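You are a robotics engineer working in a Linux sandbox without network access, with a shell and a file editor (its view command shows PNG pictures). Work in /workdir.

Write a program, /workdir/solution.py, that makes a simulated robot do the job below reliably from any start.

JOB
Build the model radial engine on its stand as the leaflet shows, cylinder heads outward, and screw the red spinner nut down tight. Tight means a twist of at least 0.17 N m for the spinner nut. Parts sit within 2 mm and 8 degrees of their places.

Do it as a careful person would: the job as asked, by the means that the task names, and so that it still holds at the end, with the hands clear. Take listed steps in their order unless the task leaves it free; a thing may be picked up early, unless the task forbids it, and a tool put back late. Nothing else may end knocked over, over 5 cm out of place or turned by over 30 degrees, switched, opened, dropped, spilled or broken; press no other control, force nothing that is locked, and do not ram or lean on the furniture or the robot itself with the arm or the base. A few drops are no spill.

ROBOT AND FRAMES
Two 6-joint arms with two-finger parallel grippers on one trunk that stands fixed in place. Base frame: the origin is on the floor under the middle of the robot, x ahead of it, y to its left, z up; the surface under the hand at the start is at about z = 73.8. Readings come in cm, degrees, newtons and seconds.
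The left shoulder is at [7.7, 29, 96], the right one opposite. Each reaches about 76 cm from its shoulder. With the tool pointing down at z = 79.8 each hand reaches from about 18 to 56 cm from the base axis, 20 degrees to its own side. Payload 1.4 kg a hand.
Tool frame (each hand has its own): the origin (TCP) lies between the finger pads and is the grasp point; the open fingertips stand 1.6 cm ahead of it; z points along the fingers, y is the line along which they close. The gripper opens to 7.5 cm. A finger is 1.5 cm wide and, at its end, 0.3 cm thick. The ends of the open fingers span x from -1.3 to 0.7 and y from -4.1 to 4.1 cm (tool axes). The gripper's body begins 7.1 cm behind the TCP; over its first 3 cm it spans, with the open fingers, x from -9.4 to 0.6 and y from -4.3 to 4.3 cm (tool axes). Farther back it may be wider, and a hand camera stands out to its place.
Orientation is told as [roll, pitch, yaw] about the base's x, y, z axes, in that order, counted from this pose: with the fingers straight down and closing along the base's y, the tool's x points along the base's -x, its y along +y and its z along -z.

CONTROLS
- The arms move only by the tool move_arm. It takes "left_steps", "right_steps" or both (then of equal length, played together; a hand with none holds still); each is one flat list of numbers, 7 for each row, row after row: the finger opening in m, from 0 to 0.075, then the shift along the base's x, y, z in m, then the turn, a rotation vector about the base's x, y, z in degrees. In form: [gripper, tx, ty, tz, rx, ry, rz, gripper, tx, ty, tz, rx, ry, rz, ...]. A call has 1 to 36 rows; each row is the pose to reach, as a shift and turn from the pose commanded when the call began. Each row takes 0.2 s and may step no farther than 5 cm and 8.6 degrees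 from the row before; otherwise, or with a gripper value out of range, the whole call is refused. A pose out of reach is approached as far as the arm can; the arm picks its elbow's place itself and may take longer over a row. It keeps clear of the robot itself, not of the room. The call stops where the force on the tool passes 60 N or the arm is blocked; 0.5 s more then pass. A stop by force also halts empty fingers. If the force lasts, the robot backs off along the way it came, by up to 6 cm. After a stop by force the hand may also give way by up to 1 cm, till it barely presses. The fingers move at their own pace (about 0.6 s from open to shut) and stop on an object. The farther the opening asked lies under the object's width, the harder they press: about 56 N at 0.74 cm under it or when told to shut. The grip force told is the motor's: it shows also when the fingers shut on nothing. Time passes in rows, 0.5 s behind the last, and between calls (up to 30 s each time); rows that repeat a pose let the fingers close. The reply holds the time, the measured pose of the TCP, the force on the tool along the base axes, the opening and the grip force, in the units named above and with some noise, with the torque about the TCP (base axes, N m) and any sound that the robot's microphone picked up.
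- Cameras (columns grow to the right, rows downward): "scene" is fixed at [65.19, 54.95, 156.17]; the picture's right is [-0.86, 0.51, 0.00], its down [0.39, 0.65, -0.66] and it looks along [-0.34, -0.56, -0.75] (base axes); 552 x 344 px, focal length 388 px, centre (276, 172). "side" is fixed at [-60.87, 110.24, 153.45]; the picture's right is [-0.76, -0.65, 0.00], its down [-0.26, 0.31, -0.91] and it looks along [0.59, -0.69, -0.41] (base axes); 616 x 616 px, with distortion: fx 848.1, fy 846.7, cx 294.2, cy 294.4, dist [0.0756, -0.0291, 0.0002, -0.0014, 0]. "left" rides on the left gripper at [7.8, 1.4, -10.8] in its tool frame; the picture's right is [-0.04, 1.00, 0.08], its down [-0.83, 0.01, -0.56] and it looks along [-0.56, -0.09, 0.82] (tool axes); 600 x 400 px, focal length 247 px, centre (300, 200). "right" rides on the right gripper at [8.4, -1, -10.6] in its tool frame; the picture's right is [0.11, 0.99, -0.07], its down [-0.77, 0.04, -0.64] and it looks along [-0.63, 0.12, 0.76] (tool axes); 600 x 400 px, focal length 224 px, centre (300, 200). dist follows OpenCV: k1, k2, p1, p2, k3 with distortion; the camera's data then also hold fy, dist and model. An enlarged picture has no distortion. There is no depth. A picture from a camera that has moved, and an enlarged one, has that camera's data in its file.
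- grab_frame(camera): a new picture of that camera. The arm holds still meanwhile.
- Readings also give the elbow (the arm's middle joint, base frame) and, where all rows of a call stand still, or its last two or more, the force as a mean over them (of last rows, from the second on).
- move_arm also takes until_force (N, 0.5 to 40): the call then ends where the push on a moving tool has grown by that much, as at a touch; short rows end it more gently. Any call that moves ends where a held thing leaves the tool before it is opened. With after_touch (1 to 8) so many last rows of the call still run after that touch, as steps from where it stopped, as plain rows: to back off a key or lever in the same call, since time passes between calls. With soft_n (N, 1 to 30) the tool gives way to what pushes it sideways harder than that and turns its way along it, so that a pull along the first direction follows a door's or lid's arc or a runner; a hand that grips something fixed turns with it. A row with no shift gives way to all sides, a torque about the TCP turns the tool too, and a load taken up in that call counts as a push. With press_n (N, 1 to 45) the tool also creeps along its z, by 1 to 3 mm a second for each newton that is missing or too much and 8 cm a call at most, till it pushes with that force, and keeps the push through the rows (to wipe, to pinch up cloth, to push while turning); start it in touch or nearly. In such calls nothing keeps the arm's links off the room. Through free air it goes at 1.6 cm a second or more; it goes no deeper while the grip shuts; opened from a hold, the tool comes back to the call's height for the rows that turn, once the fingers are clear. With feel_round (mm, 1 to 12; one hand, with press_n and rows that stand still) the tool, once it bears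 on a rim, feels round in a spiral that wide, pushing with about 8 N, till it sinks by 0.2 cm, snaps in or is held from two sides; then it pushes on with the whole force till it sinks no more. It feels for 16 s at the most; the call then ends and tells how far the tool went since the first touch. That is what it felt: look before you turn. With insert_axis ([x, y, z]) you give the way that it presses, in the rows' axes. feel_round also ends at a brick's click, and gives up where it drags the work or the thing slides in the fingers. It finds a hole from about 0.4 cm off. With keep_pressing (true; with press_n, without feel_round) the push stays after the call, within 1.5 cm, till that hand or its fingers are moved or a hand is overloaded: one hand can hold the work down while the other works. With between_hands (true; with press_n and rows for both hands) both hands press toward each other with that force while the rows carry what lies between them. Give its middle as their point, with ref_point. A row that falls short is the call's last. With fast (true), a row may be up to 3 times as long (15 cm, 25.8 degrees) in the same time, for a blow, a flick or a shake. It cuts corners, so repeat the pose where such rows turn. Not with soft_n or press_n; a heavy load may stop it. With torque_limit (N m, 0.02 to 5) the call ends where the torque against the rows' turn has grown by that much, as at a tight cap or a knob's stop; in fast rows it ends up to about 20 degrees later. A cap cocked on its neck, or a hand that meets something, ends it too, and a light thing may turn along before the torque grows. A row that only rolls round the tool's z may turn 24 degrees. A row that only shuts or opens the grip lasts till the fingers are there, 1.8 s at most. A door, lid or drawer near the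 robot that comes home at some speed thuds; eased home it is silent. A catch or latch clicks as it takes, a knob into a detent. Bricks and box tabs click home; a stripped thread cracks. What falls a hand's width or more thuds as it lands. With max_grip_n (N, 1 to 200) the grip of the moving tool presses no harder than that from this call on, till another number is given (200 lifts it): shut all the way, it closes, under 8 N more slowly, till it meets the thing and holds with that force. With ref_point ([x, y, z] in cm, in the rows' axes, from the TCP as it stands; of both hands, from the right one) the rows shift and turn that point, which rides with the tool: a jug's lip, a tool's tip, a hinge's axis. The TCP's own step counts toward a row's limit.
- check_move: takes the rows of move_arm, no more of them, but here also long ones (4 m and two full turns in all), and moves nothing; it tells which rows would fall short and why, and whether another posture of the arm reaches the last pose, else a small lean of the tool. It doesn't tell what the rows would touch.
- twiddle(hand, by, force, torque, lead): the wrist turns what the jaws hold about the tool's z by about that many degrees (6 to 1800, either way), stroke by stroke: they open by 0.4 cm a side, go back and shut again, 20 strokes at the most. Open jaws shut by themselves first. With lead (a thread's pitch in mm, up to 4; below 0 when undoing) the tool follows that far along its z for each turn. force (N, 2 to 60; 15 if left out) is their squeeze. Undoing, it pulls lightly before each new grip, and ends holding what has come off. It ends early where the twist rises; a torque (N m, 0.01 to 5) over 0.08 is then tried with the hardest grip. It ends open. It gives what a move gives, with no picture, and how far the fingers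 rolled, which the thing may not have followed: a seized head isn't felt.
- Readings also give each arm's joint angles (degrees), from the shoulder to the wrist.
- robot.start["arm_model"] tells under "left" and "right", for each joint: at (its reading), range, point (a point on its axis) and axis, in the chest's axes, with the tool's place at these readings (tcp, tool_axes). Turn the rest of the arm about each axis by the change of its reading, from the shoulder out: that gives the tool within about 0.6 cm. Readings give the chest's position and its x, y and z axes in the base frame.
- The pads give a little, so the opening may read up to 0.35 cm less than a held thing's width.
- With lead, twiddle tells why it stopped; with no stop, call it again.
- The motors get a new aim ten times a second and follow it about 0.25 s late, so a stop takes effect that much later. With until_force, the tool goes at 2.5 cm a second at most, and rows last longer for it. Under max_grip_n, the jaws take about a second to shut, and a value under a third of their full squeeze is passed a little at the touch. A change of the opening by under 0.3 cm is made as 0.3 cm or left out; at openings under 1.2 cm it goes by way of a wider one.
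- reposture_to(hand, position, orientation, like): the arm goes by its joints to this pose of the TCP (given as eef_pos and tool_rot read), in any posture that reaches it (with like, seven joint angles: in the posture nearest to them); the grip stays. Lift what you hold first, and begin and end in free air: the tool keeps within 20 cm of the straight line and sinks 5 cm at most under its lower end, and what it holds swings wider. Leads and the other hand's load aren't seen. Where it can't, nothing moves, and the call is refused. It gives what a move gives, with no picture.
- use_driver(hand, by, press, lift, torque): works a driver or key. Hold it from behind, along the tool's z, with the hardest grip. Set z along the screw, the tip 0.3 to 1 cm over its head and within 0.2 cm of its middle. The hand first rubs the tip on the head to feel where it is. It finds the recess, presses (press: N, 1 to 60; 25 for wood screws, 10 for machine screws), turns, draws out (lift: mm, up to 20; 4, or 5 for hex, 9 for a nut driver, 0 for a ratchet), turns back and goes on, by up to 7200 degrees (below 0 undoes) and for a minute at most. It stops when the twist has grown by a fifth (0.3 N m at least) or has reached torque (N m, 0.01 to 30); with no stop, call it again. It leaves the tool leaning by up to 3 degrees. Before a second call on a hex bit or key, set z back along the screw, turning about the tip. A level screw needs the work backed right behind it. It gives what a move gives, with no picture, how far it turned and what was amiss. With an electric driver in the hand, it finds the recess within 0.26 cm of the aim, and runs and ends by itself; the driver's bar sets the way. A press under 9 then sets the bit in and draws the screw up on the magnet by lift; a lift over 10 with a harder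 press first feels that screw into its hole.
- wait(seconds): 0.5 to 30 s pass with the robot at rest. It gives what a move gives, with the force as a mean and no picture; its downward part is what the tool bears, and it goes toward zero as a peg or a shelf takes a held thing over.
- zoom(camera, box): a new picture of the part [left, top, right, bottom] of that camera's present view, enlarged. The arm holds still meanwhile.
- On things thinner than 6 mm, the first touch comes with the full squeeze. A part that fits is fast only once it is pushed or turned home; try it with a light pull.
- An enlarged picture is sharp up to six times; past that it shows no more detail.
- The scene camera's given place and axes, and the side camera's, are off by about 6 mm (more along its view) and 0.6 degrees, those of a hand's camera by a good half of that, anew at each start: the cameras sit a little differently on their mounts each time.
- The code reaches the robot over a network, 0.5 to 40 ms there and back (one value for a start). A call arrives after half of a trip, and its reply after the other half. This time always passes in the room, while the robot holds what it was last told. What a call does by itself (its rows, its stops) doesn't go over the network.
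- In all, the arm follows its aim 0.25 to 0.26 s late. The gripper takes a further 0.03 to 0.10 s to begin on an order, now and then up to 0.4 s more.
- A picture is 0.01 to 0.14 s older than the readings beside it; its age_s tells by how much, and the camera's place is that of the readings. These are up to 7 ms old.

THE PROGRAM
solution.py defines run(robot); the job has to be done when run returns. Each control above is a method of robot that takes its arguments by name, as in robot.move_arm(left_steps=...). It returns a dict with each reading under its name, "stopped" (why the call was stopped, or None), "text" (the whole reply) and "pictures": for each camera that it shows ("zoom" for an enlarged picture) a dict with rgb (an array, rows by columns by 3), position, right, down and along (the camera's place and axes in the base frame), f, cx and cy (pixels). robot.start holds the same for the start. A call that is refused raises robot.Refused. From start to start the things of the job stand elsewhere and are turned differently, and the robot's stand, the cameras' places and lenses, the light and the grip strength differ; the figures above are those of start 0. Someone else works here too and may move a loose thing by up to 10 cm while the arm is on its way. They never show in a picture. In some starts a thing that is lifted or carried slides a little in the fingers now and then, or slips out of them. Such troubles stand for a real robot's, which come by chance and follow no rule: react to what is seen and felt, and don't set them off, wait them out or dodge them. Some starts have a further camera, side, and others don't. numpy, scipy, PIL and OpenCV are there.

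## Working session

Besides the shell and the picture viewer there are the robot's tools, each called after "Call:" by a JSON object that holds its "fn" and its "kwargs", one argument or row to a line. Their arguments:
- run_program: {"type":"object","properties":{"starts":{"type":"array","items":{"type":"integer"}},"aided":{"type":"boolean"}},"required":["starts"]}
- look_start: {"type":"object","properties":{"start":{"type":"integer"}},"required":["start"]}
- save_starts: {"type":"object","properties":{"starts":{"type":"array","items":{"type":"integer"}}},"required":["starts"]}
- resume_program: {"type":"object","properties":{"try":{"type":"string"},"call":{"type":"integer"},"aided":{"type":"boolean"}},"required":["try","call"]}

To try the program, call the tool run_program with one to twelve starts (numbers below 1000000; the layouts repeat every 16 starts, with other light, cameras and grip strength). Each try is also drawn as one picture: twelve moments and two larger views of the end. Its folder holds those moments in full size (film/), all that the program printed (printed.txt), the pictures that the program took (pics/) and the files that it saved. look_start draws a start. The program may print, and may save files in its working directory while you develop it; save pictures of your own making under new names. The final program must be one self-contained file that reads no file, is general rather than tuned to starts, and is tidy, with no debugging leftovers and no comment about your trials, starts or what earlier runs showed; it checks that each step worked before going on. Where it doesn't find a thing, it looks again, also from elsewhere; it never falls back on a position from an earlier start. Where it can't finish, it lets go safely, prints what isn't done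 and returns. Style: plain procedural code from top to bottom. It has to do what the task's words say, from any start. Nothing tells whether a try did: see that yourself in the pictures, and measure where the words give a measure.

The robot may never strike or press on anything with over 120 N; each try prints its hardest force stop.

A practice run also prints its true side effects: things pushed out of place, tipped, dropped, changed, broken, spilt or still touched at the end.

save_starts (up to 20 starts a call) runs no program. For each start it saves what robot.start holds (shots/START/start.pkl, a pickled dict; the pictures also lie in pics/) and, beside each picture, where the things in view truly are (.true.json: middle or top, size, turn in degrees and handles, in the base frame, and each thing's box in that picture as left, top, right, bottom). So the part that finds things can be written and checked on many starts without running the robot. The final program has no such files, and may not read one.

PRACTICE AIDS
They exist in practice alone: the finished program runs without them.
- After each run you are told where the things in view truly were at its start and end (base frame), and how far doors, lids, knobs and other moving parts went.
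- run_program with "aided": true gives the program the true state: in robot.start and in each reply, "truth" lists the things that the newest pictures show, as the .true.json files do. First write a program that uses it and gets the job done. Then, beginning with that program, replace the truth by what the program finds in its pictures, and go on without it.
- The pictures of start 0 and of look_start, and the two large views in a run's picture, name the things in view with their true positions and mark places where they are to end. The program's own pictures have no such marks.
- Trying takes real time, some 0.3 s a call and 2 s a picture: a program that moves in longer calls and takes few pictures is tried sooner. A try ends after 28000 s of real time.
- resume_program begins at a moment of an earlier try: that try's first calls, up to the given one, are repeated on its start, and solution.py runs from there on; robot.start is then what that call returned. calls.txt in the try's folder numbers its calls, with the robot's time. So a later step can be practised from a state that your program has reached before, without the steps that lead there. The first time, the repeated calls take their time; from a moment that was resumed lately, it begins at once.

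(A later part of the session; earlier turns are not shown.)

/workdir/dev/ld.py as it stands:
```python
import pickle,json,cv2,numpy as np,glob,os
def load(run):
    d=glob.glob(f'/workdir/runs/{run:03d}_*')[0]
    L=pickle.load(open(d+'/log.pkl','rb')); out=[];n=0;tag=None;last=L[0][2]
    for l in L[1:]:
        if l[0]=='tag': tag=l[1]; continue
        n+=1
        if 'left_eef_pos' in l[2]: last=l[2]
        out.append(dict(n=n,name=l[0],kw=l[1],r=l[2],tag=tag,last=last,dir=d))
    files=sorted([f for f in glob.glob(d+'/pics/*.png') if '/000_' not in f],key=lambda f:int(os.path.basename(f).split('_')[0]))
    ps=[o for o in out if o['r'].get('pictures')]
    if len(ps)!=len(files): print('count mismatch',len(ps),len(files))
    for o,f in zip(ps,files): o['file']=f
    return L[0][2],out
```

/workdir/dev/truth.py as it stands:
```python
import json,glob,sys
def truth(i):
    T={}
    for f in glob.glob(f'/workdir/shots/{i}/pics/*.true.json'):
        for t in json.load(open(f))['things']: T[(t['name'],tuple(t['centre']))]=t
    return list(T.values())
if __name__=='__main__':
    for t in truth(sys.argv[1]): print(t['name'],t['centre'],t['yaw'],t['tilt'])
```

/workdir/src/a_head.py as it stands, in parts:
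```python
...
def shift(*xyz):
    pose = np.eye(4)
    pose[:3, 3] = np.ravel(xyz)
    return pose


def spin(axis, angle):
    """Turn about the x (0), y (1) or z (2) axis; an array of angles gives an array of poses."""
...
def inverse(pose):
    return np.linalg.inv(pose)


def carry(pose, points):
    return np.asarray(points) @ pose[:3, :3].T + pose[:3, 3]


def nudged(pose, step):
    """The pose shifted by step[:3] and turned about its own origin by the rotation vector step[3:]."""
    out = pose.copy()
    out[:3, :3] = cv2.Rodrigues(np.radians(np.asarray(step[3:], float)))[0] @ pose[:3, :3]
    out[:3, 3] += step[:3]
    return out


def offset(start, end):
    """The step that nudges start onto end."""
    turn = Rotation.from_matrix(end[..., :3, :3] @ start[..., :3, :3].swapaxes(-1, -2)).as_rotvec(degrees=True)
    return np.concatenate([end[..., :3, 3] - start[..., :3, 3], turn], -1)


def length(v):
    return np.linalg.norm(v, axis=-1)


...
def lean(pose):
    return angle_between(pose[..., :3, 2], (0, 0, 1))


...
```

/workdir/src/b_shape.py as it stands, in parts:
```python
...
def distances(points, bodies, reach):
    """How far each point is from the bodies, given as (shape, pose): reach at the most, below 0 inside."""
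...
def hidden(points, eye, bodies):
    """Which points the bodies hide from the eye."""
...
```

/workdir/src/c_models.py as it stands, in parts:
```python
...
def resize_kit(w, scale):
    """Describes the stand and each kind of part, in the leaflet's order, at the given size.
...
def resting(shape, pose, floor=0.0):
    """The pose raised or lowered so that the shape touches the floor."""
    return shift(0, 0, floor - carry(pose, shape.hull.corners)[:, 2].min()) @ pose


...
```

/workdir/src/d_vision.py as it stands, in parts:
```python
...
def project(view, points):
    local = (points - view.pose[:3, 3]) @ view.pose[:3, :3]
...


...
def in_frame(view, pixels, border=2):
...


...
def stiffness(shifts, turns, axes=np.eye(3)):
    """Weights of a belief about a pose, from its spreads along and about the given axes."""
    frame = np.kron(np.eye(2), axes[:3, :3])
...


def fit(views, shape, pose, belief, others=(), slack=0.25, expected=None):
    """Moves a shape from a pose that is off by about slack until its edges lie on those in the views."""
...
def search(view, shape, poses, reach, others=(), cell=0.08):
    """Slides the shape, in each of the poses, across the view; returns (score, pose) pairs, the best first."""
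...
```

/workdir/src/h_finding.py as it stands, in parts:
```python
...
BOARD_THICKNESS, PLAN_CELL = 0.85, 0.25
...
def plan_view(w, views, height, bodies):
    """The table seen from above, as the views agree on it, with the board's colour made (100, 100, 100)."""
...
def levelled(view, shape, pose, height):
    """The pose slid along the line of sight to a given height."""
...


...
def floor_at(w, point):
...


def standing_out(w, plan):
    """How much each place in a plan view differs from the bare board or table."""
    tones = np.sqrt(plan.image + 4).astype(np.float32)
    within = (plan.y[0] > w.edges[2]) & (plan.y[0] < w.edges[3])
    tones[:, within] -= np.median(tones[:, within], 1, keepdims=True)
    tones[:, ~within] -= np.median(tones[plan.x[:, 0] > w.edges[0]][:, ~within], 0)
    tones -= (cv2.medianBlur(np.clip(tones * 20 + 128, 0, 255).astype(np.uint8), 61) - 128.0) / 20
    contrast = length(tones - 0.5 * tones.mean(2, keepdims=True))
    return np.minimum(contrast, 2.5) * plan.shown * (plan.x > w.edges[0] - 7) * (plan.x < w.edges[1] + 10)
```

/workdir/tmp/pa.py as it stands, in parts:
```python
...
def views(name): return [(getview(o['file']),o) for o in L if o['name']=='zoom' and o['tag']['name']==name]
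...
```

```bash
cd /workdir && python3 - <<'E'
import re
s=open('src/h_finding.py').read()
s=s[:s.index('def standing_out')]+'''def standing_out(w, plan):
    """How much each place in a plan view differs from the bare board or table."""
    tones = np.ma.masked_where(np.dstack([~plan.shown] * 3), np.sqrt(plan.image + 4))
    within = (plan.y[0] > w.edges[2]) & (plan.y[0] < w.edges[3])
    tones[:, within] -= np.ma.median(tones[:, within], 1, keepdims=True)
    tones[:, ~within] -= np.ma.median(tones[plan.x[:, 0] > w.edges[0]][:, ~within], 0)
    tones = tones.filled(0)
    tones -= (cv2.medianBlur(np.clip(tones * 20 + 128, 0, 255).astype(np.uint8), 61) - 128.0) / 20
    contrast = np.minimum(length(tones - 0.5 * tones.mean(2, keepdims=True)), 2.5)
    contrast *= plan.shown * (plan.x > w.edges[0] - 6) * (plan.x < w.edges[1] + 14)
    return ndimage.gaussian_filter(ndimage.grey_opening(contrast, 3), 0.6 / PLAN_CELL)


def best_views(views, point, bodies, count):
    """The views that show the surroundings of a point largest and least hidden."""
    around = point + np.array(list(product((-2.5, 0, 2.5), (-2.5, 0, 2.5), (0.5,))))
    rated = []
    for view in views:
        line = view.pose[:3, 3] - point
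        shown = np.mean(in_frame(view, project(view, around)) & ~hidden(around, view.pose[:3, 3], view.own + bodies))
        if shown > 0.5:
            rated.append((shown ** 3 * line[2] / length(line) ** 2, view))
    return [view for _, view in sorted(rated, key=lambda one: -one[0])[:count]]


def fused(results):
    """The pose that several fits agree on."""
    weights = [inverse(inverse(result.weights) + np.diag([0.15] * 3 + [1.5] * 3) ** 2) * result.support ** 6
               for result in results]
    pull = sum(weight @ offset(results[0].pose, result.pose) for weight, result in zip(weights, results))
    return nudged(results[0].pose, np.linalg.solve(sum(weights) + 1e-9 * np.eye(6), pull))


def match(w, views, kind, rests, point, bodies):
    """How well a kind of part, lying in one of the given ways, explains what the views show near a point."""
    shape = kind.shape
    poses = []
    for rest in rests:
        period = kind.period if lean(rest) % 180 < 1 else 360
        for turn in spin(2, np.arange(0, max(period, 1), 5)) @ rest:
            poses.append(shift(*(point - carry(turn, shape.hull.middle))[:2], floor_at(w, point)) @ turn)
    size = np.ptp(carry(rests[0], shape.hull.corners)[:, :2], axis=0).max() / 2
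    found = [(score, pose, view) for view in views[:2]
             for score, pose in search(view, shape, poses, size + 0.5, bodies, max(0.07, size / 30))[:2]]
    best = Record(kind=kind, pose=None, score=0.0)
    for score, pose, view in sorted(found, key=lambda one: -one[0])[:3]:
        if score > 0.1:
            pose = levelled(view, shape, pose, resting(shape, pose, floor_at(w, pose[:3, 3]))[2, 3])
            belief = stiffness((1, 1, 0.4), (5, 5, 8))
            results = [fit([view], shape, pose, belief, bodies, 0.1 + size / 30)]
            results += [fit([other], shape, results[0].pose, belief, bodies, 0.25) for other in views if other is not view]
            support = sum(one.support * one.seen for one in results) / (sum(one.seen for one in results) + 20)
            if support > best.score:
                best = Record(kind=kind, pose=fused(results), score=support)
                best.first = score  #dev
    return best
'''
open('src/h_finding.py','w').write(s)
E
cat > tmp/t9.py <<'E'
exec(open('/workdir/dev/base.py').read())
cv2.setNumThreads(1)
np.set_printoptions(precision=1)
for i in map(int,sys.argv[1:]):
    d=pickle.load(open(f'data/s{i}.pkl','rb')); w=d['w']; pan=d['pan']; t=time.time(); resize_kit(w,w.scale)
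    bodies=[(w.stand_shape,w.stand),w.leaflet]
    plan=plan_view(w,pan,.6,bodies); s=standing_out(w,plan); T=truth(i)
    out=[]
    while s.max()>.35:
        k=np.unravel_index(s.argmax(),s.shape); p=plan.points[k]; val=s[k]
        near=length(plan.points-p)<1.0
        col=np.median(plan.image[near],0)
        s[length(plan.points-p)<2.5]=0
        vs=best_views(pan,p,bodies,3)
        if not vs: continue
        M=sorted([match(w,vs,kind,kind.rests[:1],p,bodies) for kind in w.kinds.values()],key=lambda m:-m.score)
        tr=min(T,key=lambda t:length(np.array(t['centre'][:2])-p[:2])); dd=length(np.array(tr['centre'][:2])-p[:2])
        m=M[0]
        if m.score>.6:
            s[distances(plan.points.reshape(-1,3),[(m.kind.shape,m.pose)],2).reshape(s.shape)<1.2]=0
        print(i,p[:2],round(val,2),col.round(),tr['name'] if dd<4.5 else '-', [(m.kind.name,round(float(m.score),2),round(float(m.first),2)) for m in M[:3] if m.score])
    print(time.time()-t)
E
export OMP_NUM_THREADS=1 OPENBLAS_NUM_THREADS=1; python3 tmp/t9.py 0 > tmp/o1.txt & python3 tmp/t9.py 10 > tmp/o2.txt; wait; cat tmp/o1.txt tmp/o2.txt
```

```text
0 [31.9 25.2] 2.49 [ 9. 10. 10.] finned cylinder [('propeller', 0.88, 0.25), ('cylinder', 0.78, 0.29), ('spinner nut', 0.57, 0.17)]
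0 [ 50.4 -34.7] 2.49 [17. 17. 18.] finned cylinder [('cylinder', 0.83, 0.34), ('spinner nut', 0.56, 0.24), ('steel gear', 0.53, 0.17)]
0 [39.1 34.4] 2.48 [12. 12. 11.] finned cylinder [('cylinder', 0.82, 0.32), ('spinner nut', 0.51, 0.17), ('nose case', 0.48, 0.12)]
0 [ 56.7 -18.3] 2.48 [18. 19. 20.] finned cylinder [('cylinder', 0.8, 0.26), ('spinner nut', 0.61, 0.25), ('steel gear', 0.54, 0.13)]
0 [50.3 23. ] 2.48 [20. 20. 20.] finned cylinder [('propeller', 0.89, 0.23), ('cylinder', 0.82, 0.3), ('spinner nut', 0.53, 0.16)]
0 [30.3 -0.7] 2.46 [14. 13. 14.] finned cylinder [('cylinder', 0.82, 0.24), ('spinner nut', 0.49, 0.17), ('steel gear', 0.48, 0.14)]
0 [ 35.2 -36.6] 2.43 [31. 45. 61.] nose case [('nose case', 0.75, 0.5), ('steel gear', 0.45, 0.18), ('gear cover', 0.4, 0.17)]
0 [ 33.6 -29.5] 2.42 [57. 21. 20.] - [('spinner nut', 0.78, 0.51), ('steel gear', 0.41, 0.21), ('spacer', 0.36, 0.13)]
0 [ 43.5 -36.6] 2.41 [16. 17. 18.] finned cylinder [('cylinder', 0.8, 0.27), ('spinner nut', 0.51, 0.23), ('spacer', 0.46, 0.16)]
0 [ 45.4 -17.2] 2.38 [16. 17. 19.] finned cylinder [('cylinder', 0.8, 0.33), ('spinner nut', 0.52, 0.23), ('steel gear', 0.5, 0.14)]
0 [34.5 32.8] 2.33 [19. 21. 22.] finned cylinder [('spacer', 0.8, 0.47), ('cylinder', 0.54, 0.16), ('spinner nut', 0.45, 0.29)]
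0 [31.1 27.6] 2.31 [11. 12. 14.] finned cylinder [('cylinder', 0.78, 0.28), ('propeller', 0.51, 0.23), ('nose case', 0.49, 0.18)]
0 [ 62.4 -32.2] 2.3 [57. 40. 21.] ignition ring [('ignition ring', 0.79, 0.34), ('brass gear', 0.59, 0.27), ('gear cover', 0.57, 0.27)]
0 [52.4 24.5] 2.29 [37. 39. 41.] finned cylinder [('propeller', 0.89, 0.22), ('cylinder', 0.82, 0.28), ('spinner nut', 0.55, 0.12)]
0 [55.8 21.6] 2.13 [51. 52. 51.] finned cylinder [('cylinder', 0.8, 0.28), ('spinner nut', 0.58, 0.18), ('nose case', 0.56, 0.16)]
0 [69.9 23.6] 2.05 [78. 83. 87.] - [('propeller', 0.59, 0.21), ('cylinder', 0.28, 0.12)]
0 [44.7  7.4] 2.03 [37. 36. 37.] - [('propeller', 0.89, 0.18), ('ignition ring', 0.57, 0.1), ('cylinder', 0.39, 0.18)]
0 [40.5 -6. ] 2.02 [21. 19. 18.] - [('propeller', 0.51, 0.19), ('ignition ring', 0.49, 0.1), ('cylinder', 0.39, 0.21)]
0 [41.2  5. ] 2.02 [38. 37. 37.] - [('propeller', 0.57, 0.2), ('cylinder', 0.33, 0.17)]
0 [ 66.4 -11.6] 1.92 [86. 92. 98.] - [('propeller', 0.7, 0.22), ('crankshaft', 0.46, 0.12), ('cylinder', 0.45, 0.18)]
0 [42. -8.] 1.91 [37. 36. 37.] - [('ignition ring', 0.51, 0.1), ('cylinder', 0.39, 0.2), ('propeller', 0.33, 0.21)]
0 [ 67. -14.] 1.85 [ 88.  94. 100.] - [('brass gear', 0.6, 0.14), ('propeller', 0.45, 0.22), ('ignition ring', 0.43, 0.11)]
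0 [ 49.3 -42.7] 1.78 [47. 39. 17.] large brass gear [('brass gear', 0.6, 0.2), ('gear cover', 0.44, 0.23), ('propeller', 0.42, 0.17)]
0 [ 67.3 -16.8] 1.69 [86. 93. 99.] - [('brass gear', 0.62, 0.14), ('propeller', 0.48, 0.24), ('ignition ring', 0.45, 0.11)]
0 [39.1 -0.1] 1.69 [49. 47. 46.] - [('propeller', 0.75, 0.21), ('ignition ring', 0.51, 0.1), ('brass gear', 0.42, 0.1)]
0 [39.7  2.8] 1.68 [43. 41. 40.] - [('propeller', 0.63, 0.19), ('cylinder', 0.37, 0.19)]
0 [47.2 32.4] 1.67 [57. 61. 67.] model crankshaft [('crankshaft', 0.77, 0.3), ('propeller', 0.49, 0.2), ('nose case', 0.37, 0.1)]
0 [67.4 23.5] 1.56 [78. 84. 87.] - [('propeller', 0.44, 0.21), ('brass gear', 0.44, 0.12), ('crankshaft', 0.39, 0.11)]
0 [39.  -3.9] 1.54 [55. 53. 53.] - [('propeller', 0.66, 0.18), ('ignition ring', 0.41, 0.1), ('cylinder', 0.4, 0.2)]
0 [ 44.8 -24.6] 1.53 [60. 65. 72.] small steel gear [('steel gear', 0.68, 0.33), ('nose case', 0.52, 0.26), ('spinner nut', 0.37, 0.15)]
0 [44.2 -9.3] 1.49 [49. 49. 49.] - [('ignition ring', 0.44, 0.11), ('gear cover', 0.42, 0.1), ('cylinder', 0.39, 0.19)]
0 [26.4 10.4] 1.48 [57. 67. 77.] gear cover [('gear cover', 0.83, 0.22), ('brass gear', 0.55, 0.24), ('nose case', 0.39, 0.19)]
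0 [35.5 35.2] 1.47 [46. 43. 40.] finned cylinder [('spacer', 0.8, 0.45), ('cylinder', 0.61, 0.19), ('propeller', 0.42, 0.2)]
0 [37.5 55.9] 1.44 [43. 16. 27.] - [('propeller', 0.43, 0.16), ('cylinder', 0.34, 0.2), ('brass gear', 0.32, 0.18)]
0 [50.7  7.9] 1.38 [61. 60. 60.] - [('propeller', 0.89, 0.18), ('cylinder', 0.4, 0.14)]
0 [ 40.9 -37.6] 1.37 [53. 57. 59.] finned cylinder [('cylinder', 0.7, 0.3), ('spinner nut', 0.47, 0.16), ('steel gear', 0.44, 0.15)]
0 [48.5 21.2] 1.36 [74. 73. 74.] finned cylinder [('propeller', 0.89, 0.23), ('cylinder', 0.82, 0.3), ('steel gear', 0.55, 0.14)]
0 [31.5 34.7] 1.34 [51. 45. 40.] - [('propeller', 0.4, 0.22), ('ignition ring', 0.34, 0.1), ('cylinder', 0.3, 0.16)]
0 [47.8  8.5] 1.33 [66. 64. 65.] - [('propeller', 0.89, 0.21), ('cylinder', 0.46, 0.15)]
0 [31.  55.1] 1.31 [26. 22. 19.] - [('propeller', 0.38, 0.26), ('cylinder', 0.25, 0.12), ('spinner nut', 0.22, 0.14)]
0 [41.6 36.5] 1.29 [68. 75. 84.] finned cylinder [('cylinder', 0.83, 0.26), ('steel gear', 0.49, 0.11), ('nose case', 0.42, 0.14)]
0 [40.2 56.2] 1.28 [41. 15. 27.] - [('propeller', 0.45, 0.16), ('nose case', 0.33, 0.1), ('gear cover', 0.31, 0.12)]
0 [25.8 34. ] 1.26 [54. 49. 44.] - [('propeller', 0.5, 0.23), ('spacer', 0.32, 0.14), ('cylinder', 0.31, 0.16)]
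0 [34.2 55.5] 1.25 [70. 64. 60.] - [('propeller', 0.39, 0.24), ('ignition ring', 0.32, 0.12), ('brass gear', 0.31, 0.14)]
0 [34.3 26.3] 1.25 [56. 63. 70.] finned cylinder [('propeller', 0.89, 0.24), ('cylinder', 0.79, 0.28), ('spinner nut', 0.49, 0.2)]
0 [28.8 34.4] 1.24 [54. 49. 45.] - [('propeller', 0.49, 0.21), ('cylinder', 0.3, 0.15)]
0 [ 30.7 -61.6] 1.23 [51. 56. 54.] - [('cylinder', 0.38, 0.14), ('propeller', 0.29, 0.17)]
0 [26.   7.6] 1.18 [22. 24. 24.] gear cover [('brass gear', 0.54, 0.2), ('gear cover', 0.52, 0.19), ('nose case', 0.39, 0.2)]
0 [ 46.6 -10.2] 1.16 [61. 61. 61.] - [('propeller', 0.46, 0.16), ('cylinder', 0.37, 0.15)]
0 [ 63.1 -29.6] 1.15 [84. 82. 81.] ignition ring [('ignition ring', 0.79, 0.32), ('brass gear', 0.64, 0.25), ('gear cover', 0.61, 0.26)]
0 [50.9 36.9] 1.1 [61. 59. 59.] - [('propeller', 0.42, 0.14), ('cylinder', 0.32, 0.17), ('spinner nut', 0.27, 0.1)]
0 [56.6 58.2] 1.09 [72. 66. 62.] - [('propeller', 0.4, 0.15), ('cylinder', 0.32, 0.13)]
0 [45.6 36.5] 1.05 [54. 49. 44.] - [('propeller', 0.42, 0.15), ('cylinder', 0.32, 0.12), ('gear cover', 0.31, 0.1)]
0 [ 30.4 -58.8] 1.02 [51. 56. 53.] - [('cylinder', 0.37, 0.13), ('propeller', 0.3, 0.19)]
0 [31.6 -5. ] 1.0 [73. 73. 75.] finned cylinder [('cylinder', 0.77, 0.23), ('propeller', 0.7, 0.2), ('spinner nut', 0.49, 0.14)]
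0 [64.8 -5. ] 0.97 [66. 70. 75.] - [('propeller', 0.75, 0.2), ('brass gear', 0.54, 0.11), ('cylinder', 0.47, 0.14)]
0 [29.5 24.7] 0.97 [81. 80. 79.] finned cylinder [('cylinder', 0.78, 0.28), ('propeller', 0.74, 0.23), ('nose case', 0.52, 0.14)]
0 [22.5  3.2] 0.95 [24. 25. 25.] - [('propeller', 0.31, 0.14), ('cylinder', 0.26, 0.12)]
0 [ 59.1 -17.3] 0.95 [94. 95. 94.] finned cylinder [('cylinder', 0.8, 0.23), ('spinner nut', 0.61, 0.27), ('spacer', 0.49, 0.15)]
0 [38.5 36.9] 0.93 [35. 37. 42.] finned cylinder [('cylinder', 0.82, 0.29), ('spinner nut', 0.49, 0.13), ('nose case', 0.48, 0.12)]
0 [ 50.9 -37.2] 0.92 [74. 77. 80.] finned cylinder [('cylinder', 0.75, 0.31), ('steel gear', 0.48, 0.16), ('nose case', 0.45, 0.15)]
0 [37.3 32.7] 0.92 [66. 65. 66.] finned cylinder [('cylinder', 0.82, 0.33), ('steel gear', 0.46, 0.14), ('spinner nut', 0.45, 0.16)]
0 [59.3 58.6] 0.92 [70. 64. 59.] - [('propeller', 0.36, 0.18), ('cylinder', 0.32, 0.14)]
0 [44.4 56.7] 0.92 [37. 14. 24.] - [('propeller', 0.44, 0.14), ('cylinder', 0.36, 0.14), ('brass gear', 0.34, 0.1)]
0 [42.2  7.3] 0.91 [73. 71. 70.] - [('propeller', 0.89, 0.2), ('cylinder', 0.33, 0.14)]
0 [52.9 57.8] 0.88 [60. 31. 45.] - [('propeller', 0.35, 0.16), ('cylinder', 0.28, 0.11)]
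0 [ 49.2 -10.7] 0.88 [75. 74. 74.] - [('brass gear', 0.47, 0.1), ('propeller', 0.39, 0.18), ('steel gear', 0.38, 0.12)]
0 [63.9 -1.1] 0.88 [49. 45. 41.] - [('propeller', 0.49, 0.19), ('cylinder', 0.43, 0.14), ('crankshaft', 0.39, 0.16)]
0 [22.5  5.7] 0.86 [24. 26. 25.] - [('propeller', 0.33, 0.16), ('ignition ring', 0.29, 0.16), ('cylinder', 0.26, 0.14)]
0 [ 43.1 -39.1] 0.85 [63. 63. 68.] finned cylinder [('cylinder', 0.7, 0.25), ('steel gear', 0.49, 0.13), ('spacer', 0.46, 0.11)]
0 [ 29.8 -56.4] 0.85 [51. 55. 52.] - [('cylinder', 0.4, 0.14), ('propeller', 0.29, 0.19)]
0 [ 57.  -20.8] 0.84 [76. 81. 86.] finned cylinder [('cylinder', 0.8, 0.26), ('steel gear', 0.54, 0.13), ('spinner nut', 0.52, 0.15)]
0 [ 46.4 -43.3] 0.84 [35. 31. 27.] large brass gear [('cylinder', 0.69, 0.2), ('brass gear', 0.54, 0.14), ('gear cover', 0.43, 0.25)]
0 [53.1  6.9] 0.8 [78. 77. 79.] - [('cylinder', 0.33, 0.13), ('propeller', 0.26, 0.18)]
0 [49.1 57.3] 0.79 [41. 23. 31.] - [('propeller', 0.35, 0.15), ('cylinder', 0.34, 0.14), ('spinner nut', 0.33, 0.11)]
0 [65.2 -7.5] 0.77 [59. 63. 65.] - [('propeller', 0.75, 0.2), ('cylinder', 0.45, 0.15), ('crankshaft', 0.42, 0.1)]
0 [ 58.6 -25.7] 0.76 [95. 94. 93.] ignition ring [('ignition ring', 0.79, 0.29), ('propeller', 0.52, 0.17), ('brass gear', 0.46, 0.12)]
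0 [ 34.6 -31.9] 0.76 [82. 75. 75.] nose case [('spinner nut', 0.78, 0.48), ('steel gear', 0.41, 0.2), ('spacer', 0.37, 0.13)]
0 [22.6  0.7] 0.74 [26. 27. 27.] - [('propeller', 0.32, 0.16), ('cylinder', 0.3, 0.12)]
0 [ 45.7 -37.8] 0.74 [85. 84. 82.] - [('cylinder', 0.72, 0.21), ('spinner nut', 0.52, 0.27), ('spacer', 0.46, 0.14)]
0 [61.  18.5] 0.74 [46. 42. 39.] - [('cylinder', 0.8, 0.21), ('propeller', 0.54, 0.18), ('brass gear', 0.48, 0.14)]
0 [31.8 22.2] 0.72 [86. 85. 85.] finned cylinder [('propeller', 0.88, 0.24), ('cylinder', 0.78, 0.28), ('spinner nut', 0.56, 0.17)]
0 [62.  58.9] 0.72 [63. 58. 56.] - [('cylinder', 0.39, 0.15), ('propeller', 0.36, 0.19), ('spacer', 0.3, 0.1)]
0 [41.7 27.9] 0.71 [100.  99.  98.] - [('propeller', 0.9, 0.27), ('cylinder', 0.35, 0.15)]
0 [52.7 22. ] 0.7 [91. 90. 90.] finned cylinder [('propeller', 0.89, 0.19), ('cylinder', 0.82, 0.3), ('nose case', 0.57, 0.14)]
0 [ 29.5 -53.9] 0.69 [49. 53. 51.] - [('propeller', 0.39, 0.18)]
0 [ 53.3 -17.2] 0.69 [94. 93. 93.] finned cylinder [('cylinder', 0.8, 0.22), ('steel gear', 0.55, 0.12), ('propeller', 0.45, 0.19)]
0 [23.5 -2.8] 0.68 [29. 30. 29.] - [('propeller', 0.31, 0.13), ('cylinder', 0.31, 0.13)]
0 [ 41.8 -18.6] 0.67 [86. 85. 87.] finned cylinder [('cylinder', 0.81, 0.33), ('spinner nut', 0.55, 0.17), ('spacer', 0.51, 0.12)]
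0 [54.1 37.5] 0.67 [75. 71. 67.] - [('propeller', 0.4, 0.14), ('cylinder', 0.32, 0.17), ('spinner nut', 0.26, 0.1)]
0 [25.5 26.4] 0.66 [108. 112. 114.] - [('propeller', 0.5, 0.22), ('spacer', 0.35, 0.1), ('cylinder', 0.34, 0.19)]
0 [59.4 24.8] 0.66 [33. 34. 35.] finned cylinder [('cylinder', 0.8, 0.2), ('gear cover', 0.47, 0.11), ('steel gear', 0.47, 0.1)]
0 [ 73.  -20.4] 0.66 [38. 34. 31.] - [('propeller', 0.48, 0.18), ('cylinder', 0.33, 0.11), ('crankshaft', 0.27, 0.13)]
0 [41.4  9.8] 0.66 [104. 104. 105.] - [('propeller', 0.9, 0.23), ('cylinder', 0.43, 0.18)]
0 [25.1 29.7] 0.66 [ 99. 100. 102.] - [('propeller', 0.51, 0.24), ('spacer', 0.36, 0.11), ('cylinder', 0.32, 0.16)]
0 [ 75.5 -20. ] 0.65 [36. 31. 27.] - [('propeller', 0.48, 0.17), ('crankshaft', 0.31, 0.12), ('cylinder', 0.18, 0.11)]
0 [28.8 -2.9] 0.65 [62. 60. 60.] finned cylinder [('cylinder', 0.82, 0.24), ('spinner nut', 0.54, 0.13), ('steel gear', 0.48, 0.15)]
0 [30.2  2.1] 0.65 [86. 85. 86.] finned cylinder [('cylinder', 0.83, 0.2), ('spinner nut', 0.54, 0.17), ('propeller', 0.54, 0.15)]
0 [22.2  8.2] 0.65 [29. 29. 28.] - [('propeller', 0.32, 0.15), ('ignition ring', 0.28, 0.11), ('cylinder', 0.26, 0.13)]
0 [ 46.5 -13.8] 0.64 [104. 105. 107.] finned cylinder [('cylinder', 0.81, 0.26), ('nose case', 0.37, 0.12), ('propeller', 0.34, 0.16)]
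0 [ 49.8 -32. ] 0.63 [86. 85. 84.] finned cylinder [('cylinder', 0.83, 0.29), ('spinner nut', 0.52, 0.11), ('steel gear', 0.51, 0.16)]
0 [49.8 25.4] 0.62 [91. 90. 88.] finned cylinder [('propeller', 0.89, 0.26), ('cylinder', 0.82, 0.27), ('spinner nut', 0.52, 0.1)]
0 [55.7 24.1] 0.62 [91. 88. 87.] finned cylinder [('cylinder', 0.8, 0.27), ('nose case', 0.58, 0.15), ('steel gear', 0.52, 0.13)]
0 [ 46.9 -29.4] 0.62 [101. 101. 101.] - [('propeller', 0.34, 0.17)]
0 [ 53.3 -35.9] 0.6 [82. 83. 85.] finned cylinder [('cylinder', 0.83, 0.25), ('nose case', 0.48, 0.1), ('propeller', 0.37, 0.14)]
0 [48.4 36.8] 0.59 [73. 69. 67.] - [('propeller', 0.43, 0.16), ('gear cover', 0.3, 0.1), ('cylinder', 0.24, 0.11)]
0 [ 44.4 -31.2] 0.59 [102. 103. 104.] - [('propeller', 0.41, 0.16), ('cylinder', 0.31, 0.1)]
0 [61.3 16. ] 0.59 [49. 44. 40.] - [('gear cover', 0.45, 0.12), ('cylinder', 0.45, 0.16), ('propeller', 0.44, 0.17)]
0 [40.8 12.2] 0.59 [104. 104. 104.] - [('propeller', 0.89, 0.27), ('cylinder', 0.42, 0.17)]
0 [42.5 25.5] 0.58 [104. 104. 104.] - [('propeller', 0.89, 0.26), ('cylinder', 0.45, 0.18)]
0 [26.1 21.7] 0.57 [92. 94. 99.] - [('propeller', 0.52, 0.18), ('cylinder', 0.41, 0.14), ('spacer', 0.35, 0.12)]
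0 [40.6 30.3] 0.57 [94. 93. 91.] - [('propeller', 0.9, 0.28), ('cylinder', 0.56, 0.18), ('nose case', 0.23, 0.1)]
0 [ 47.6 -18.4] 0.56 [102. 102. 102.] - [('cylinder', 0.81, 0.24), ('spinner nut', 0.53, 0.21), ('steel gear', 0.46, 0.14)]
0 [ 53.6 -21.7] 0.56 [94. 94. 92.] finned cylinder [('cylinder', 0.8, 0.25), ('spinner nut', 0.55, 0.1), ('steel gear', 0.5, 0.13)]
0 [ 44.4 -12.5] 0.56 [ 98.  99. 100.] finned cylinder [('cylinder', 0.81, 0.2), ('propeller', 0.36, 0.16), ('brass gear', 0.36, 0.1)]
0 [ 46.9 -21. ] 0.56 [105. 106. 108.] small steel gear [('cylinder', 0.43, 0.1), ('propeller', 0.3, 0.16)]
0 [ 68.1 -19.2] 0.55 [49. 43. 37.] - [('brass gear', 0.6, 0.11), ('gear cover', 0.57, 0.1), ('crankshaft', 0.51, 0.21)]
0 [ 40.3 -43. ] 0.55 [78. 75. 73.] - [('propeller', 0.39, 0.18), ('cylinder', 0.25, 0.12), ('ignition ring', 0.23, 0.11)]
0 [55.9 18.6] 0.53 [96. 96. 94.] finned cylinder [('cylinder', 0.8, 0.29), ('spinner nut', 0.57, 0.16), ('nose case', 0.57, 0.17)]
0 [ 29.7 -51.4] 0.53 [40. 44. 40.] - [('propeller', 0.38, 0.2)]
0 [ 24.7 -12.2] 0.53 [30. 31. 27.] - [('propeller', 0.28, 0.15), ('cylinder', 0.25, 0.13), ('crankshaft', 0.23, 0.11)]
0 [25.7 -6.5] 0.53 [53. 51. 50.] - [('propeller', 0.33, 0.16), ('cylinder', 0.27, 0.13), ('crankshaft', 0.2, 0.1)]
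0 [45.  29.8] 0.53 [88. 86. 84.] model crankshaft [('propeller', 0.9, 0.25), ('crankshaft', 0.78, 0.2), ('steel gear', 0.41, 0.11)]
0 [ 48.1 -39. ] 0.52 [90. 90. 90.] - [('propeller', 0.42, 0.15), ('cylinder', 0.29, 0.11)]
0 [54.2 26.4] 0.51 [88. 91. 96.] - [('propeller', 0.89, 0.18), ('cylinder', 0.64, 0.15), ('brass gear', 0.3, 0.11)]
0 [ 44.3 -28.7] 0.51 [102. 103. 105.] - [('propeller', 0.46, 0.17)]
0 [ 47.2 -35.6] 0.51 [85. 85. 84.] finned cylinder [('cylinder', 0.75, 0.25), ('steel gear', 0.48, 0.15), ('spinner nut', 0.47, 0.19)]
0 [ 46.8 -32.1] 0.5 [96. 96. 96.] finned cylinder [('cylinder', 0.83, 0.27), ('nose case', 0.44, 0.12), ('propeller', 0.43, 0.17)]
0 [47.7 23.6] 0.5 [93. 92. 92.] finned cylinder [('propeller', 0.89, 0.21), ('cylinder', 0.82, 0.27), ('steel gear', 0.53, 0.16)]
< truncated lines 130-233 >
..., 0.26), ('cylinder', 0.78, 0.26), ('spinner nut', 0.53, 0.17)]
10 [65.6 34.7] 1.11 [57. 50. 48.] - [('propeller', 0.45, 0.17), ('cylinder', 0.35, 0.2), ('spinner nut', 0.29, 0.12)]
10 [ 72.8 -29.5] 1.04 [50. 53. 54.] - [('crankshaft', 0.35, 0.2), ('cylinder', 0.34, 0.12), ('propeller', 0.12, 0.18)]
10 [ 56.6 -23.4] 1.01 [77. 82. 85.] finned cylinder [('cylinder', 0.83, 0.34), ('spinner nut', 0.59, 0.12), ('steel gear', 0.57, 0.11)]
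10 [ 21.6 -52.5] 1.01 [46. 48. 50.] - [('propeller', 0.42, 0.24), ('cylinder', 0.38, 0.17), ('spacer', 0.22, 0.13)]
10 [ 30.6 -56.6] 0.92 [46. 46. 46.] - [('propeller', 0.4, 0.26), ('cylinder', 0.26, 0.13), ('spinner nut', 0.2, 0.12)]
10 [33.6 20.8] 0.91 [32. 29. 31.] finned cylinder [('cylinder', 0.78, 0.32), ('steel gear', 0.41, 0.11), ('crankshaft', 0.4, 0.15)]
10 [63.1 34.8] 0.91 [70. 68. 68.] - [('propeller', 0.47, 0.17), ('cylinder', 0.35, 0.17), ('brass gear', 0.3, 0.11)]
10 [ 52.9 -36.3] 0.89 [82. 80. 77.] - [('spinner nut', 0.8, 0.41), ('brass gear', 0.75, 0.11), ('gear cover', 0.54, 0.19)]
10 [ 69.1 -61.3] 0.88 [56. 55. 55.] - [('propeller', 0.3, 0.13), ('cylinder', 0.25, 0.13)]
10 [59.4 22.6] 0.87 [76. 83. 88.] finned cylinder [('propeller', 0.89, 0.26), ('cylinder', 0.77, 0.24), ('spinner nut', 0.56, 0.2)]
10 [ 27.9 -56.3] 0.87 [45. 45. 45.] - [('propeller', 0.41, 0.24), ('cylinder', 0.36, 0.17), ('brass gear', 0.2, 0.1)]
10 [65.8 23.1] 0.87 [54. 51. 53.] finned cylinder [('propeller', 0.88, 0.25), ('cylinder', 0.78, 0.24), ('spinner nut', 0.53, 0.15)]
10 [ 60.2 -59.8] 0.86 [51. 50. 50.] - [('propeller', 0.28, 0.13), ('cylinder', 0.25, 0.14)]
10 [56.8 27.7] 0.86 [68. 71. 69.] model crankshaft [('propeller', 0.89, 0.26), ('crankshaft', 0.74, 0.29), ('cylinder', 0.7, 0.16)]
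10 [ 33.2 -12.6] 0.83 [77. 77. 77.] finned cylinder [('cylinder', 0.83, 0.33), ('spinner nut', 0.56, 0.12), ('steel gear', 0.5, 0.14)]
10 [ 70.2 -30.2] 0.82 [32. 27. 26.] - [('cylinder', 0.33, 0.13), ('propeller', 0.21, 0.18), ('crankshaft', 0.2, 0.19)]
10 [ 34.7 -37.2] 0.81 [66. 63. 59.] - [('propeller', 0.43, 0.19), ('cylinder', 0.42, 0.15), ('gear cover', 0.3, 0.11)]
10 [ 25.4 -56. ] 0.8 [45. 44. 45.] - [('propeller', 0.42, 0.25), ('cylinder', 0.38, 0.17), ('brass gear', 0.2, 0.1)]
10 [37.1 25.7] 0.79 [104. 105. 108.] - [('spacer', 0.36, 0.13), ('propeller', 0.35, 0.17), ('cylinder', 0.34, 0.14)]
10 [59.7 26.6] 0.75 [76. 81. 87.] model crankshaft [('propeller', 0.89, 0.26), ('cylinder', 0.75, 0.23), ('crankshaft', 0.74, 0.27)]
10 [ 52.2 -39.7] 0.74 [45. 38. 35.] - [('spinner nut', 0.81, 0.17), ('steel gear', 0.43, 0.16), ('nose case', 0.36, 0.15)]
10 [ 47.9 -16.3] 0.74 [108. 110. 110.] - [('propeller', 0.41, 0.18), ('cylinder', 0.35, 0.18)]
10 [ 50. -13.] 0.74 [82. 82. 80.] - [('propeller', 0.38, 0.19), ('cylinder', 0.35, 0.18), ('crankshaft', 0.24, 0.1)]
10 [ 36.1 -13.9] 0.73 [78. 81. 82.] finned cylinder [('cylinder', 0.82, 0.29), ('spinner nut', 0.46, 0.15), ('gear cover', 0.4, 0.12)]
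10 [42.7 30.1] 0.72 [88. 87. 85.] finned cylinder [('propeller', 0.89, 0.24), ('cylinder', 0.82, 0.3), ('spinner nut', 0.46, 0.13)]
10 [56.4 35.8] 0.72 [57. 50. 47.] - [('propeller', 0.31, 0.22), ('cylinder', 0.28, 0.11)]
10 [ 42.1 -38.3] 0.72 [45. 39. 37.] - [('nose case', 0.45, 0.2), ('cylinder', 0.43, 0.17), ('propeller', 0.32, 0.18)]
10 [40.9 28. ] 0.72 [87. 87. 86.] finned cylinder [('propeller', 0.89, 0.24), ('cylinder', 0.82, 0.31), ('spinner nut', 0.51, 0.12)]
10 [45.8 26.7] 0.7 [88. 88. 85.] finned cylinder [('propeller', 0.89, 0.28), ('cylinder', 0.82, 0.33), ('spinner nut', 0.53, 0.11)]
10 [ 67.7 -30.2] 0.7 [34. 30. 28.] - [('brass gear', 0.47, 0.1), ('cylinder', 0.36, 0.13), ('propeller', 0.31, 0.21)]
10 [50.2 36.5] 0.68 [54. 47. 44.] - [('propeller', 0.3, 0.19), ('cylinder', 0.26, 0.12)]
10 [30.2 26.8] 0.67 [43. 46. 53.] finned cylinder [('spinner nut', 0.51, 0.2), ('steel gear', 0.44, 0.11), ('nose case', 0.42, 0.1)]
10 [53.8 32.3] 0.67 [106. 107. 108.] - [('propeller', 0.89, 0.28), ('cylinder', 0.38, 0.14), ('nose case', 0.32, 0.11)]
10 [54.4 22.7] 0.65 [86. 84. 82.] finned cylinder [('propeller', 0.89, 0.27), ('cylinder', 0.76, 0.28), ('steel gear', 0.55, 0.17)]
10 [ 47.8 -18.8] 0.65 [105. 107. 107.] - [('propeller', 0.42, 0.2)]
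10 [ 56.7 -18.6] 0.63 [93. 93. 90.] finned cylinder [('cylinder', 0.83, 0.28), ('spinner nut', 0.58, 0.12), ('steel gear', 0.56, 0.1)]
10 [ 44.8 -38.6] 0.63 [57. 56. 56.] small steel gear [('steel gear', 0.72, 0.35), ('nose case', 0.5, 0.18), ('spacer', 0.35, 0.12)]
10 [32.  -7.7] 0.63 [58. 57. 54.] finned cylinder [('cylinder', 0.61, 0.21), ('spinner nut', 0.5, 0.13), ('nose case', 0.46, 0.11)]
10 [ 46.9 -25. ] 0.63 [89. 90. 89.] ignition ring [('ignition ring', 0.93, 0.36), ('brass gear', 0.67, 0.26), ('gear cover', 0.57, 0.27)]
10 [37.4 34.7] 0.62 [68. 73. 74.] finned cylinder [('cylinder', 0.8, 0.27), ('spinner nut', 0.51, 0.14), ('nose case', 0.42, 0.13)]
10 [ 46.1 -32. ] 0.61 [100. 101. 101.] - [('propeller', 0.35, 0.18), ('cylinder', 0.34, 0.11)]
10 [53.9 35.8] 0.61 [77. 73. 72.] - [('propeller', 0.32, 0.17), ('cylinder', 0.27, 0.12)]
10 [64.5 20.5] 0.6 [93. 92. 91.] finned cylinder [('propeller', 0.88, 0.26), ('cylinder', 0.77, 0.27), ('gear cover', 0.48, 0.13)]
10 [66.3 29.4] 0.59 [58. 60. 61.] - [('propeller', 0.5, 0.19), ('cylinder', 0.34, 0.16), ('spinner nut', 0.31, 0.14)]
10 [ 50.4 -16.6] 0.58 [110. 112. 114.] - [('propeller', 0.47, 0.17), ('cylinder', 0.3, 0.15)]
10 [ 34.7 -29.9] 0.58 [77. 76. 74.] finned cylinder [('cylinder', 0.76, 0.21), ('spinner nut', 0.43, 0.11), ('spacer', 0.42, 0.12)]
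10 [ 37.1 -37.7] 0.57 [66. 65. 61.] - [('cylinder', 0.72, 0.19), ('nose case', 0.32, 0.13), ('gear cover', 0.31, 0.1)]
10 [61.2 24.4] 0.56 [86. 87. 86.] finned cylinder [('propeller', 0.89, 0.28), ('cylinder', 0.76, 0.26), ('nose case', 0.52, 0.13)]
10 [ 72.7 -32. ] 0.55 [32. 28. 26.] - [('cylinder', 0.35, 0.12), ('propeller', 0.28, 0.15), ('crankshaft', 0.23, 0.1)]
10 [38.5 22.5] 0.55 [92. 93. 96.] finned cylinder [('propeller', 0.89, 0.26), ('cylinder', 0.79, 0.32), ('steel gear', 0.39, 0.1)]
10 [38.2 28.1] 0.54 [99. 99. 99.] finned cylinder [('cylinder', 0.8, 0.22), ('propeller', 0.35, 0.18), ('spacer', 0.34, 0.1)]
10 [43.3  7.4] 0.54 [93. 92. 91.] - [('propeller', 0.68, 0.18), ('cylinder', 0.29, 0.16)]
10 [ 31.6 -37.1] 0.53 [60. 56. 54.] - [('propeller', 0.42, 0.19), ('cylinder', 0.29, 0.15)]
10 [ 54.6 -10.5] 0.53 [84. 85. 84.] - [('propeller', 0.43, 0.19), ('spinner nut', 0.31, 0.1), ('cylinder', 0.29, 0.16)]
10 [41.6 35.8] 0.53 [83. 85. 88.] - [('cylinder', 0.77, 0.22), ('spinner nut', 0.49, 0.21), ('spacer', 0.48, 0.11)]
10 [ 59.  -31.2] 0.52 [65. 60. 56.] large brass gear [('brass gear', 0.74, 0.17), ('gear cover', 0.5, 0.13), ('propeller', 0.41, 0.19)]
10 [50.3 22.2] 0.52 [93. 93. 92.] - [('propeller', 0.89, 0.29), ('steel gear', 0.43, 0.11), ('cylinder', 0.42, 0.17)]
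10 [36.2  2.7] 0.51 [105. 106. 108.] - [('cylinder', 0.37, 0.17), ('propeller', 0.34, 0.16), ('ignition ring', 0.29, 0.16)]
10 [ 53.4 -23. ] 0.51 [92. 90. 88.] finned cylinder [('cylinder', 0.83, 0.27), ('spinner nut', 0.59, 0.16), ('steel gear', 0.57, 0.15)]
10 [ 44.2 -24.2] 0.49 [92. 93. 91.] ignition ring [('ignition ring', 0.93, 0.44), ('brass gear', 0.64, 0.25), ('gear cover', 0.57, 0.28)]
10 [ 39.1 -31.6] 0.49 [84. 83. 79.] finned cylinder [('cylinder', 0.79, 0.27), ('spinner nut', 0.45, 0.11), ('nose case', 0.41, 0.13)]
10 [ 45.5 -34.4] 0.48 [ 99.  99. 100.] - [('propeller', 0.35, 0.19), ('cylinder', 0.26, 0.12)]
10 [ 22.7 -49.4] 0.48 [33. 29. 26.] - [('propeller', 0.41, 0.24), ('cylinder', 0.38, 0.17)]
10 [58.3  6.1] 0.48 [115. 116. 117.] - [('propeller', 0.89, 0.22), ('cylinder', 0.43, 0.15), ('brass gear', 0.19, 0.1)]
10 [35.1 -2.5] 0.47 [100. 101. 102.] - [('cylinder', 0.38, 0.17), ('propeller', 0.32, 0.15)]
10 [50.4 18.6] 0.47 [97. 96. 94.] - [('propeller', 0.89, 0.27), ('cylinder', 0.47, 0.19), ('nose case', 0.4, 0.11)]
10 [35.4 29.9] 0.47 [38. 35. 36.] finned cylinder [('cylinder', 0.8, 0.22), ('spacer', 0.45, 0.12), ('steel gear', 0.42, 0.12)]
10 [ 25.  -20.2] 0.47 [21. 22. 22.] - [('propeller', 0.29, 0.18), ('crankshaft', 0.24, 0.12), ('cylinder', 0.23, 0.13)]
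10 [ 30.9 -28.7] 0.47 [86. 86. 85.] nose case [('nose case', 0.86, 0.48), ('steel gear', 0.54, 0.18), ('gear cover', 0.4, 0.18)]
10 [ 57.  -11.8] 0.46 [111. 114. 115.] - [('cylinder', 0.43, 0.17), ('propeller', 0.4, 0.17)]
10 [ 43.3 -20.8] 0.46 [95. 94. 94.] - [('ignition ring', 0.93, 0.33), ('brass gear', 0.47, 0.11), ('propeller', 0.38, 0.15)]
10 [ 62.8 -59.6] 0.46 [42. 40. 39.] - [('propeller', 0.31, 0.13), ('cylinder', 0.26, 0.13)]
10 [33.9 -0.3] 0.45 [100. 100. 101.] - [('propeller', 0.33, 0.19), ('crankshaft', 0.25, 0.11), ('cylinder', 0.25, 0.16)]
10 [55.  25.2] 0.45 [92. 91. 88.] finned cylinder [('propeller', 0.89, 0.27), ('cylinder', 0.77, 0.29), ('nose case', 0.52, 0.11)]
10 [ 29.2 -36.8] 0.45 [55. 51. 49.] - [('propeller', 0.41, 0.18), ('cylinder', 0.3, 0.16), ('spacer', 0.21, 0.11)]
10 [60.6  2.3] 0.44 [116. 117. 118.] - [('propeller', 0.52, 0.18), ('cylinder', 0.42, 0.17), ('crankshaft', 0.14, 0.12)]
10 [ 43.9 -26.9] 0.44 [92. 92. 90.] ignition ring [('ignition ring', 0.93, 0.42), ('brass gear', 0.65, 0.27), ('gear cover', 0.57, 0.24)]
10 [28.9  2. ] 0.44 [53. 49. 48.] - [('propeller', 0.35, 0.18), ('cylinder', 0.21, 0.1)]
10 [34.9 -5. ] 0.43 [ 98. 100. 101.] - [('cylinder', 0.31, 0.16), ('propeller', 0.24, 0.16)]
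10 [31.3 34.2] 0.43 [48. 47. 46.] - [('propeller', 0.36, 0.15), ('crankshaft', 0.31, 0.12), ('cylinder', 0.24, 0.16)]
10 [ 23.2 -38.1] 0.43 [40. 36. 37.] - [('propeller', 0.36, 0.18), ('cylinder', 0.21, 0.11)]
10 [29.5 20.8] 0.43 [51. 50. 49.] - [('propeller', 0.36, 0.16), ('cylinder', 0.33, 0.13), ('crankshaft', 0.28, 0.1)]
10 [37.7 17.6] 0.43 [94. 95. 94.] finned cylinder [('propeller', 0.89, 0.25), ('cylinder', 0.78, 0.3), ('spinner nut', 0.45, 0.19)]
10 [ 48.3 -30.2] 0.43 [100. 100.  98.] - [('ignition ring', 0.85, 0.22), ('propeller', 0.35, 0.19), ('cylinder', 0.31, 0.11)]
10 [ 54.1 -19. ] 0.43 [98. 98. 97.] finned cylinder [('cylinder', 0.83, 0.3), ('spinner nut', 0.61, 0.13), ('steel gear', 0.57, 0.11)]
10 [ 54.4 -14.8] 0.42 [109. 110. 111.] - [('propeller', 0.42, 0.18), ('cylinder', 0.4, 0.17)]
10 [ 32.6 -22.6] 0.42 [83. 83. 81.] nose case [('nose case', 0.87, 0.45), ('steel gear', 0.42, 0.21), ('spinner nut', 0.41, 0.2)]
10 [62.  27.6] 0.41 [98. 97. 96.] finned cylinder [('propeller', 0.89, 0.28), ('cylinder', 0.76, 0.25), ('spinner nut', 0.52, 0.14)]
10 [ 28.9 -12.9] 0.41 [51. 47. 47.] - [('propeller', 0.34, 0.16), ('cylinder', 0.23, 0.12)]
10 [28.9  4.5] 0.4 [53. 48. 47.] - [('propeller', 0.36, 0.19)]
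10 [49.9 25.2] 0.4 [98. 97. 96.] - [('propeller', 0.89, 0.27), ('cylinder', 0.41, 0.18), ('crankshaft', 0.29, 0.1)]
10 [ 49.7 -20.5] 0.4 [106. 108. 109.] - [('ignition ring', 0.93, 0.22), ('propeller', 0.42, 0.21), ('cylinder', 0.34, 0.1)]
10 [33.2  4.3] 0.4 [40. 38. 39.] gear cover [('gear cover', 0.85, 0.39), ('brass gear', 0.64, 0.17), ('propeller', 0.34, 0.17)]
10 [57.   8.3] 0.4 [113. 113. 114.] - [('propeller', 0.89, 0.24), ('cylinder', 0.32, 0.15), ('brass gear', 0.2, 0.11)]
10 [ 69.9 -32.7] 0.4 [37. 33. 30.] - [('propeller', 0.35, 0.18), ('cylinder', 0.3, 0.12)]
10 [44.9 31.9] 0.4 [93. 92. 92.] - [('propeller', 0.89, 0.26), ('cylinder', 0.63, 0.13), ('spacer', 0.48, 0.19)]
10 [30.7 13.6] 0.4 [54. 51. 51.] - [('propeller', 0.32, 0.17), ('cylinder', 0.27, 0.13)]
10 [30.7 31.2] 0.4 [49. 49. 47.] finned cylinder [('propeller', 0.47, 0.15), ('steel gear', 0.42, 0.12), ('nose case', 0.4, 0.1)]
10 [ 53.5 -28.5] 0.4 [96. 97. 95.] large brass gear [('brass gear', 0.74, 0.1), ('propeller', 0.41, 0.18), ('ignition ring', 0.36, 0.15)]
10 [40.2 19.3] 0.4 [100. 100. 100.] finned cylinder [('propeller', 0.89, 0.25), ('cylinder', 0.78, 0.26), ('spinner nut', 0.49, 0.22)]
10 [ 31.2 -10.6] 0.39 [43. 41. 42.] finned cylinder [('cylinder', 0.83, 0.25), ('steel gear', 0.5, 0.12), ('nose case', 0.45, 0.11)]
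10 [ 29.6 -24. ] 0.39 [40. 35. 33.] nose case [('nose case', 0.85, 0.48), ('steel gear', 0.51, 0.21), ('gear cover', 0.42, 0.14)]
10 [49.1 33.1] 0.39 [102. 102. 100.] - [('propeller', 0.89, 0.28), ('spacer', 0.61, 0.13), ('spinner nut', 0.45, 0.2)]
10 [40.3 31.4] 0.39 [89. 90. 89.] finned cylinder [('cylinder', 0.8, 0.26), ('spinner nut', 0.49, 0.14), ('nose case', 0.46, 0.12)]
10 [44.3 24.6] 0.39 [ 98.  99. 100.] finned cylinder [('propeller', 0.89, 0.26), ('cylinder', 0.83, 0.26), ('steel gear', 0.45, 0.12)]
10 [55.  29.7] 0.39 [104. 103. 102.] model crankshaft [('propeller', 0.89, 0.27), ('crankshaft', 0.49, 0.13), ('cylinder', 0.37, 0.15)]
10 [58.9 20.2] 0.39 [ 97.  98. 100.] finned cylinder [('propeller', 0.89, 0.29), ('cylinder', 0.76, 0.26), ('spinner nut', 0.55, 0.17)]
10 [29.2  7.2] 0.38 [53. 48. 47.] - [('propeller', 0.29, 0.15), ('ignition ring', 0.27, 0.13), ('crankshaft', 0.24, 0.11)]
10 [47.6 28.8] 0.38 [96. 96. 94.] - [('propeller', 0.89, 0.28), ('cylinder', 0.82, 0.28), ('spacer', 0.42, 0.11)]
10 [ 22.8 -56.7] 0.38 [59. 62. 65.] - [('propeller', 0.41, 0.25), ('cylinder', 0.38, 0.18), ('spacer', 0.27, 0.11)]
10 [ 58.7 -40. ] 0.38 [46. 40. 36.] - [('nose case', 0.38, 0.13), ('cylinder', 0.35, 0.18), ('gear cover', 0.34, 0.12)]
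10 [44.  36.7] 0.37 [104. 103. 104.] - [('propeller', 0.61, 0.18), ('cylinder', 0.36, 0.13)]
10 [ 52.  -26.4] 0.37 [104. 105. 105.] - [('propeller', 0.41, 0.18), ('cylinder', 0.37, 0.11), ('brass gear', 0.24, 0.1)]
10 [ 57.2 -29. ] 0.37 [100. 101. 100.] large brass gear [('brass gear', 0.75, 0.32), ('gear cover', 0.5, 0.14), ('propeller', 0.41, 0.2)]
10 [69.1 25.5] 0.37 [57. 49. 46.] - [('propeller', 0.88, 0.25), ('cylinder', 0.78, 0.23), ('nose case', 0.5, 0.13)]
10 [42.8 33.6] 0.36 [103. 103. 105.] - [('propeller', 0.89, 0.25), ('cylinder', 0.5, 0.16), ('crankshaft', 0.22, 0.12)]
10 [ 28.6 -32.7] 0.36 [40. 35. 32.] - [('propeller', 0.32, 0.17), ('cylinder', 0.3, 0.16), ('brass gear', 0.2, 0.1)]
10 [36.8 37.8] 0.36 [51. 45. 44.] - [('cylinder', 0.79, 0.21), ('gear cover', 0.42, 0.12), ('propeller', 0.39, 0.17)]
10 [36.4 -8.7] 0.36 [87. 88. 88.] finned cylinder [('cylinder', 0.84, 0.3), ('spinner nut', 0.5, 0.13), ('steel gear', 0.5, 0.11)]
10 [32.  39.9] 0.36 [41. 38. 37.] - [('propeller', 0.29, 0.17), ('cylinder', 0.24, 0.15), ('spinner nut', 0.18, 0.1)]
10 [39.5 37.3] 0.36 [96. 95. 93.] - [('cylinder', 0.8, 0.21), ('steel gear', 0.4, 0.13), ('nose case', 0.38, 0.17)]
10 [30.3 -5.5] 0.36 [51. 48. 48.] - [('propeller', 0.34, 0.17), ('cylinder', 0.31, 0.11), ('crankshaft', 0.26, 0.11)]
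10 [ 22.9 -40.9] 0.36 [39. 36. 36.] - [('propeller', 0.36, 0.19), ('cylinder', 0.22, 0.1)]
10 [58.4 15.7] 0.35 [110. 111. 112.] - [('propeller', 0.89, 0.27), ('cylinder', 0.33, 0.14)]
10 [36.6 14.4] 0.35 [104. 105. 105.] - [('propeller', 0.89, 0.2), ('brass gear', 0.29, 0.12), ('gear cover', 0.28, 0.12)]
10 [36.5  0.1] 0.35 [101. 102. 104.] - [('propeller', 0.61, 0.16), ('cylinder', 0.37, 0.19), ('crankshaft', 0.24, 0.1)]
164.98325395584106
```

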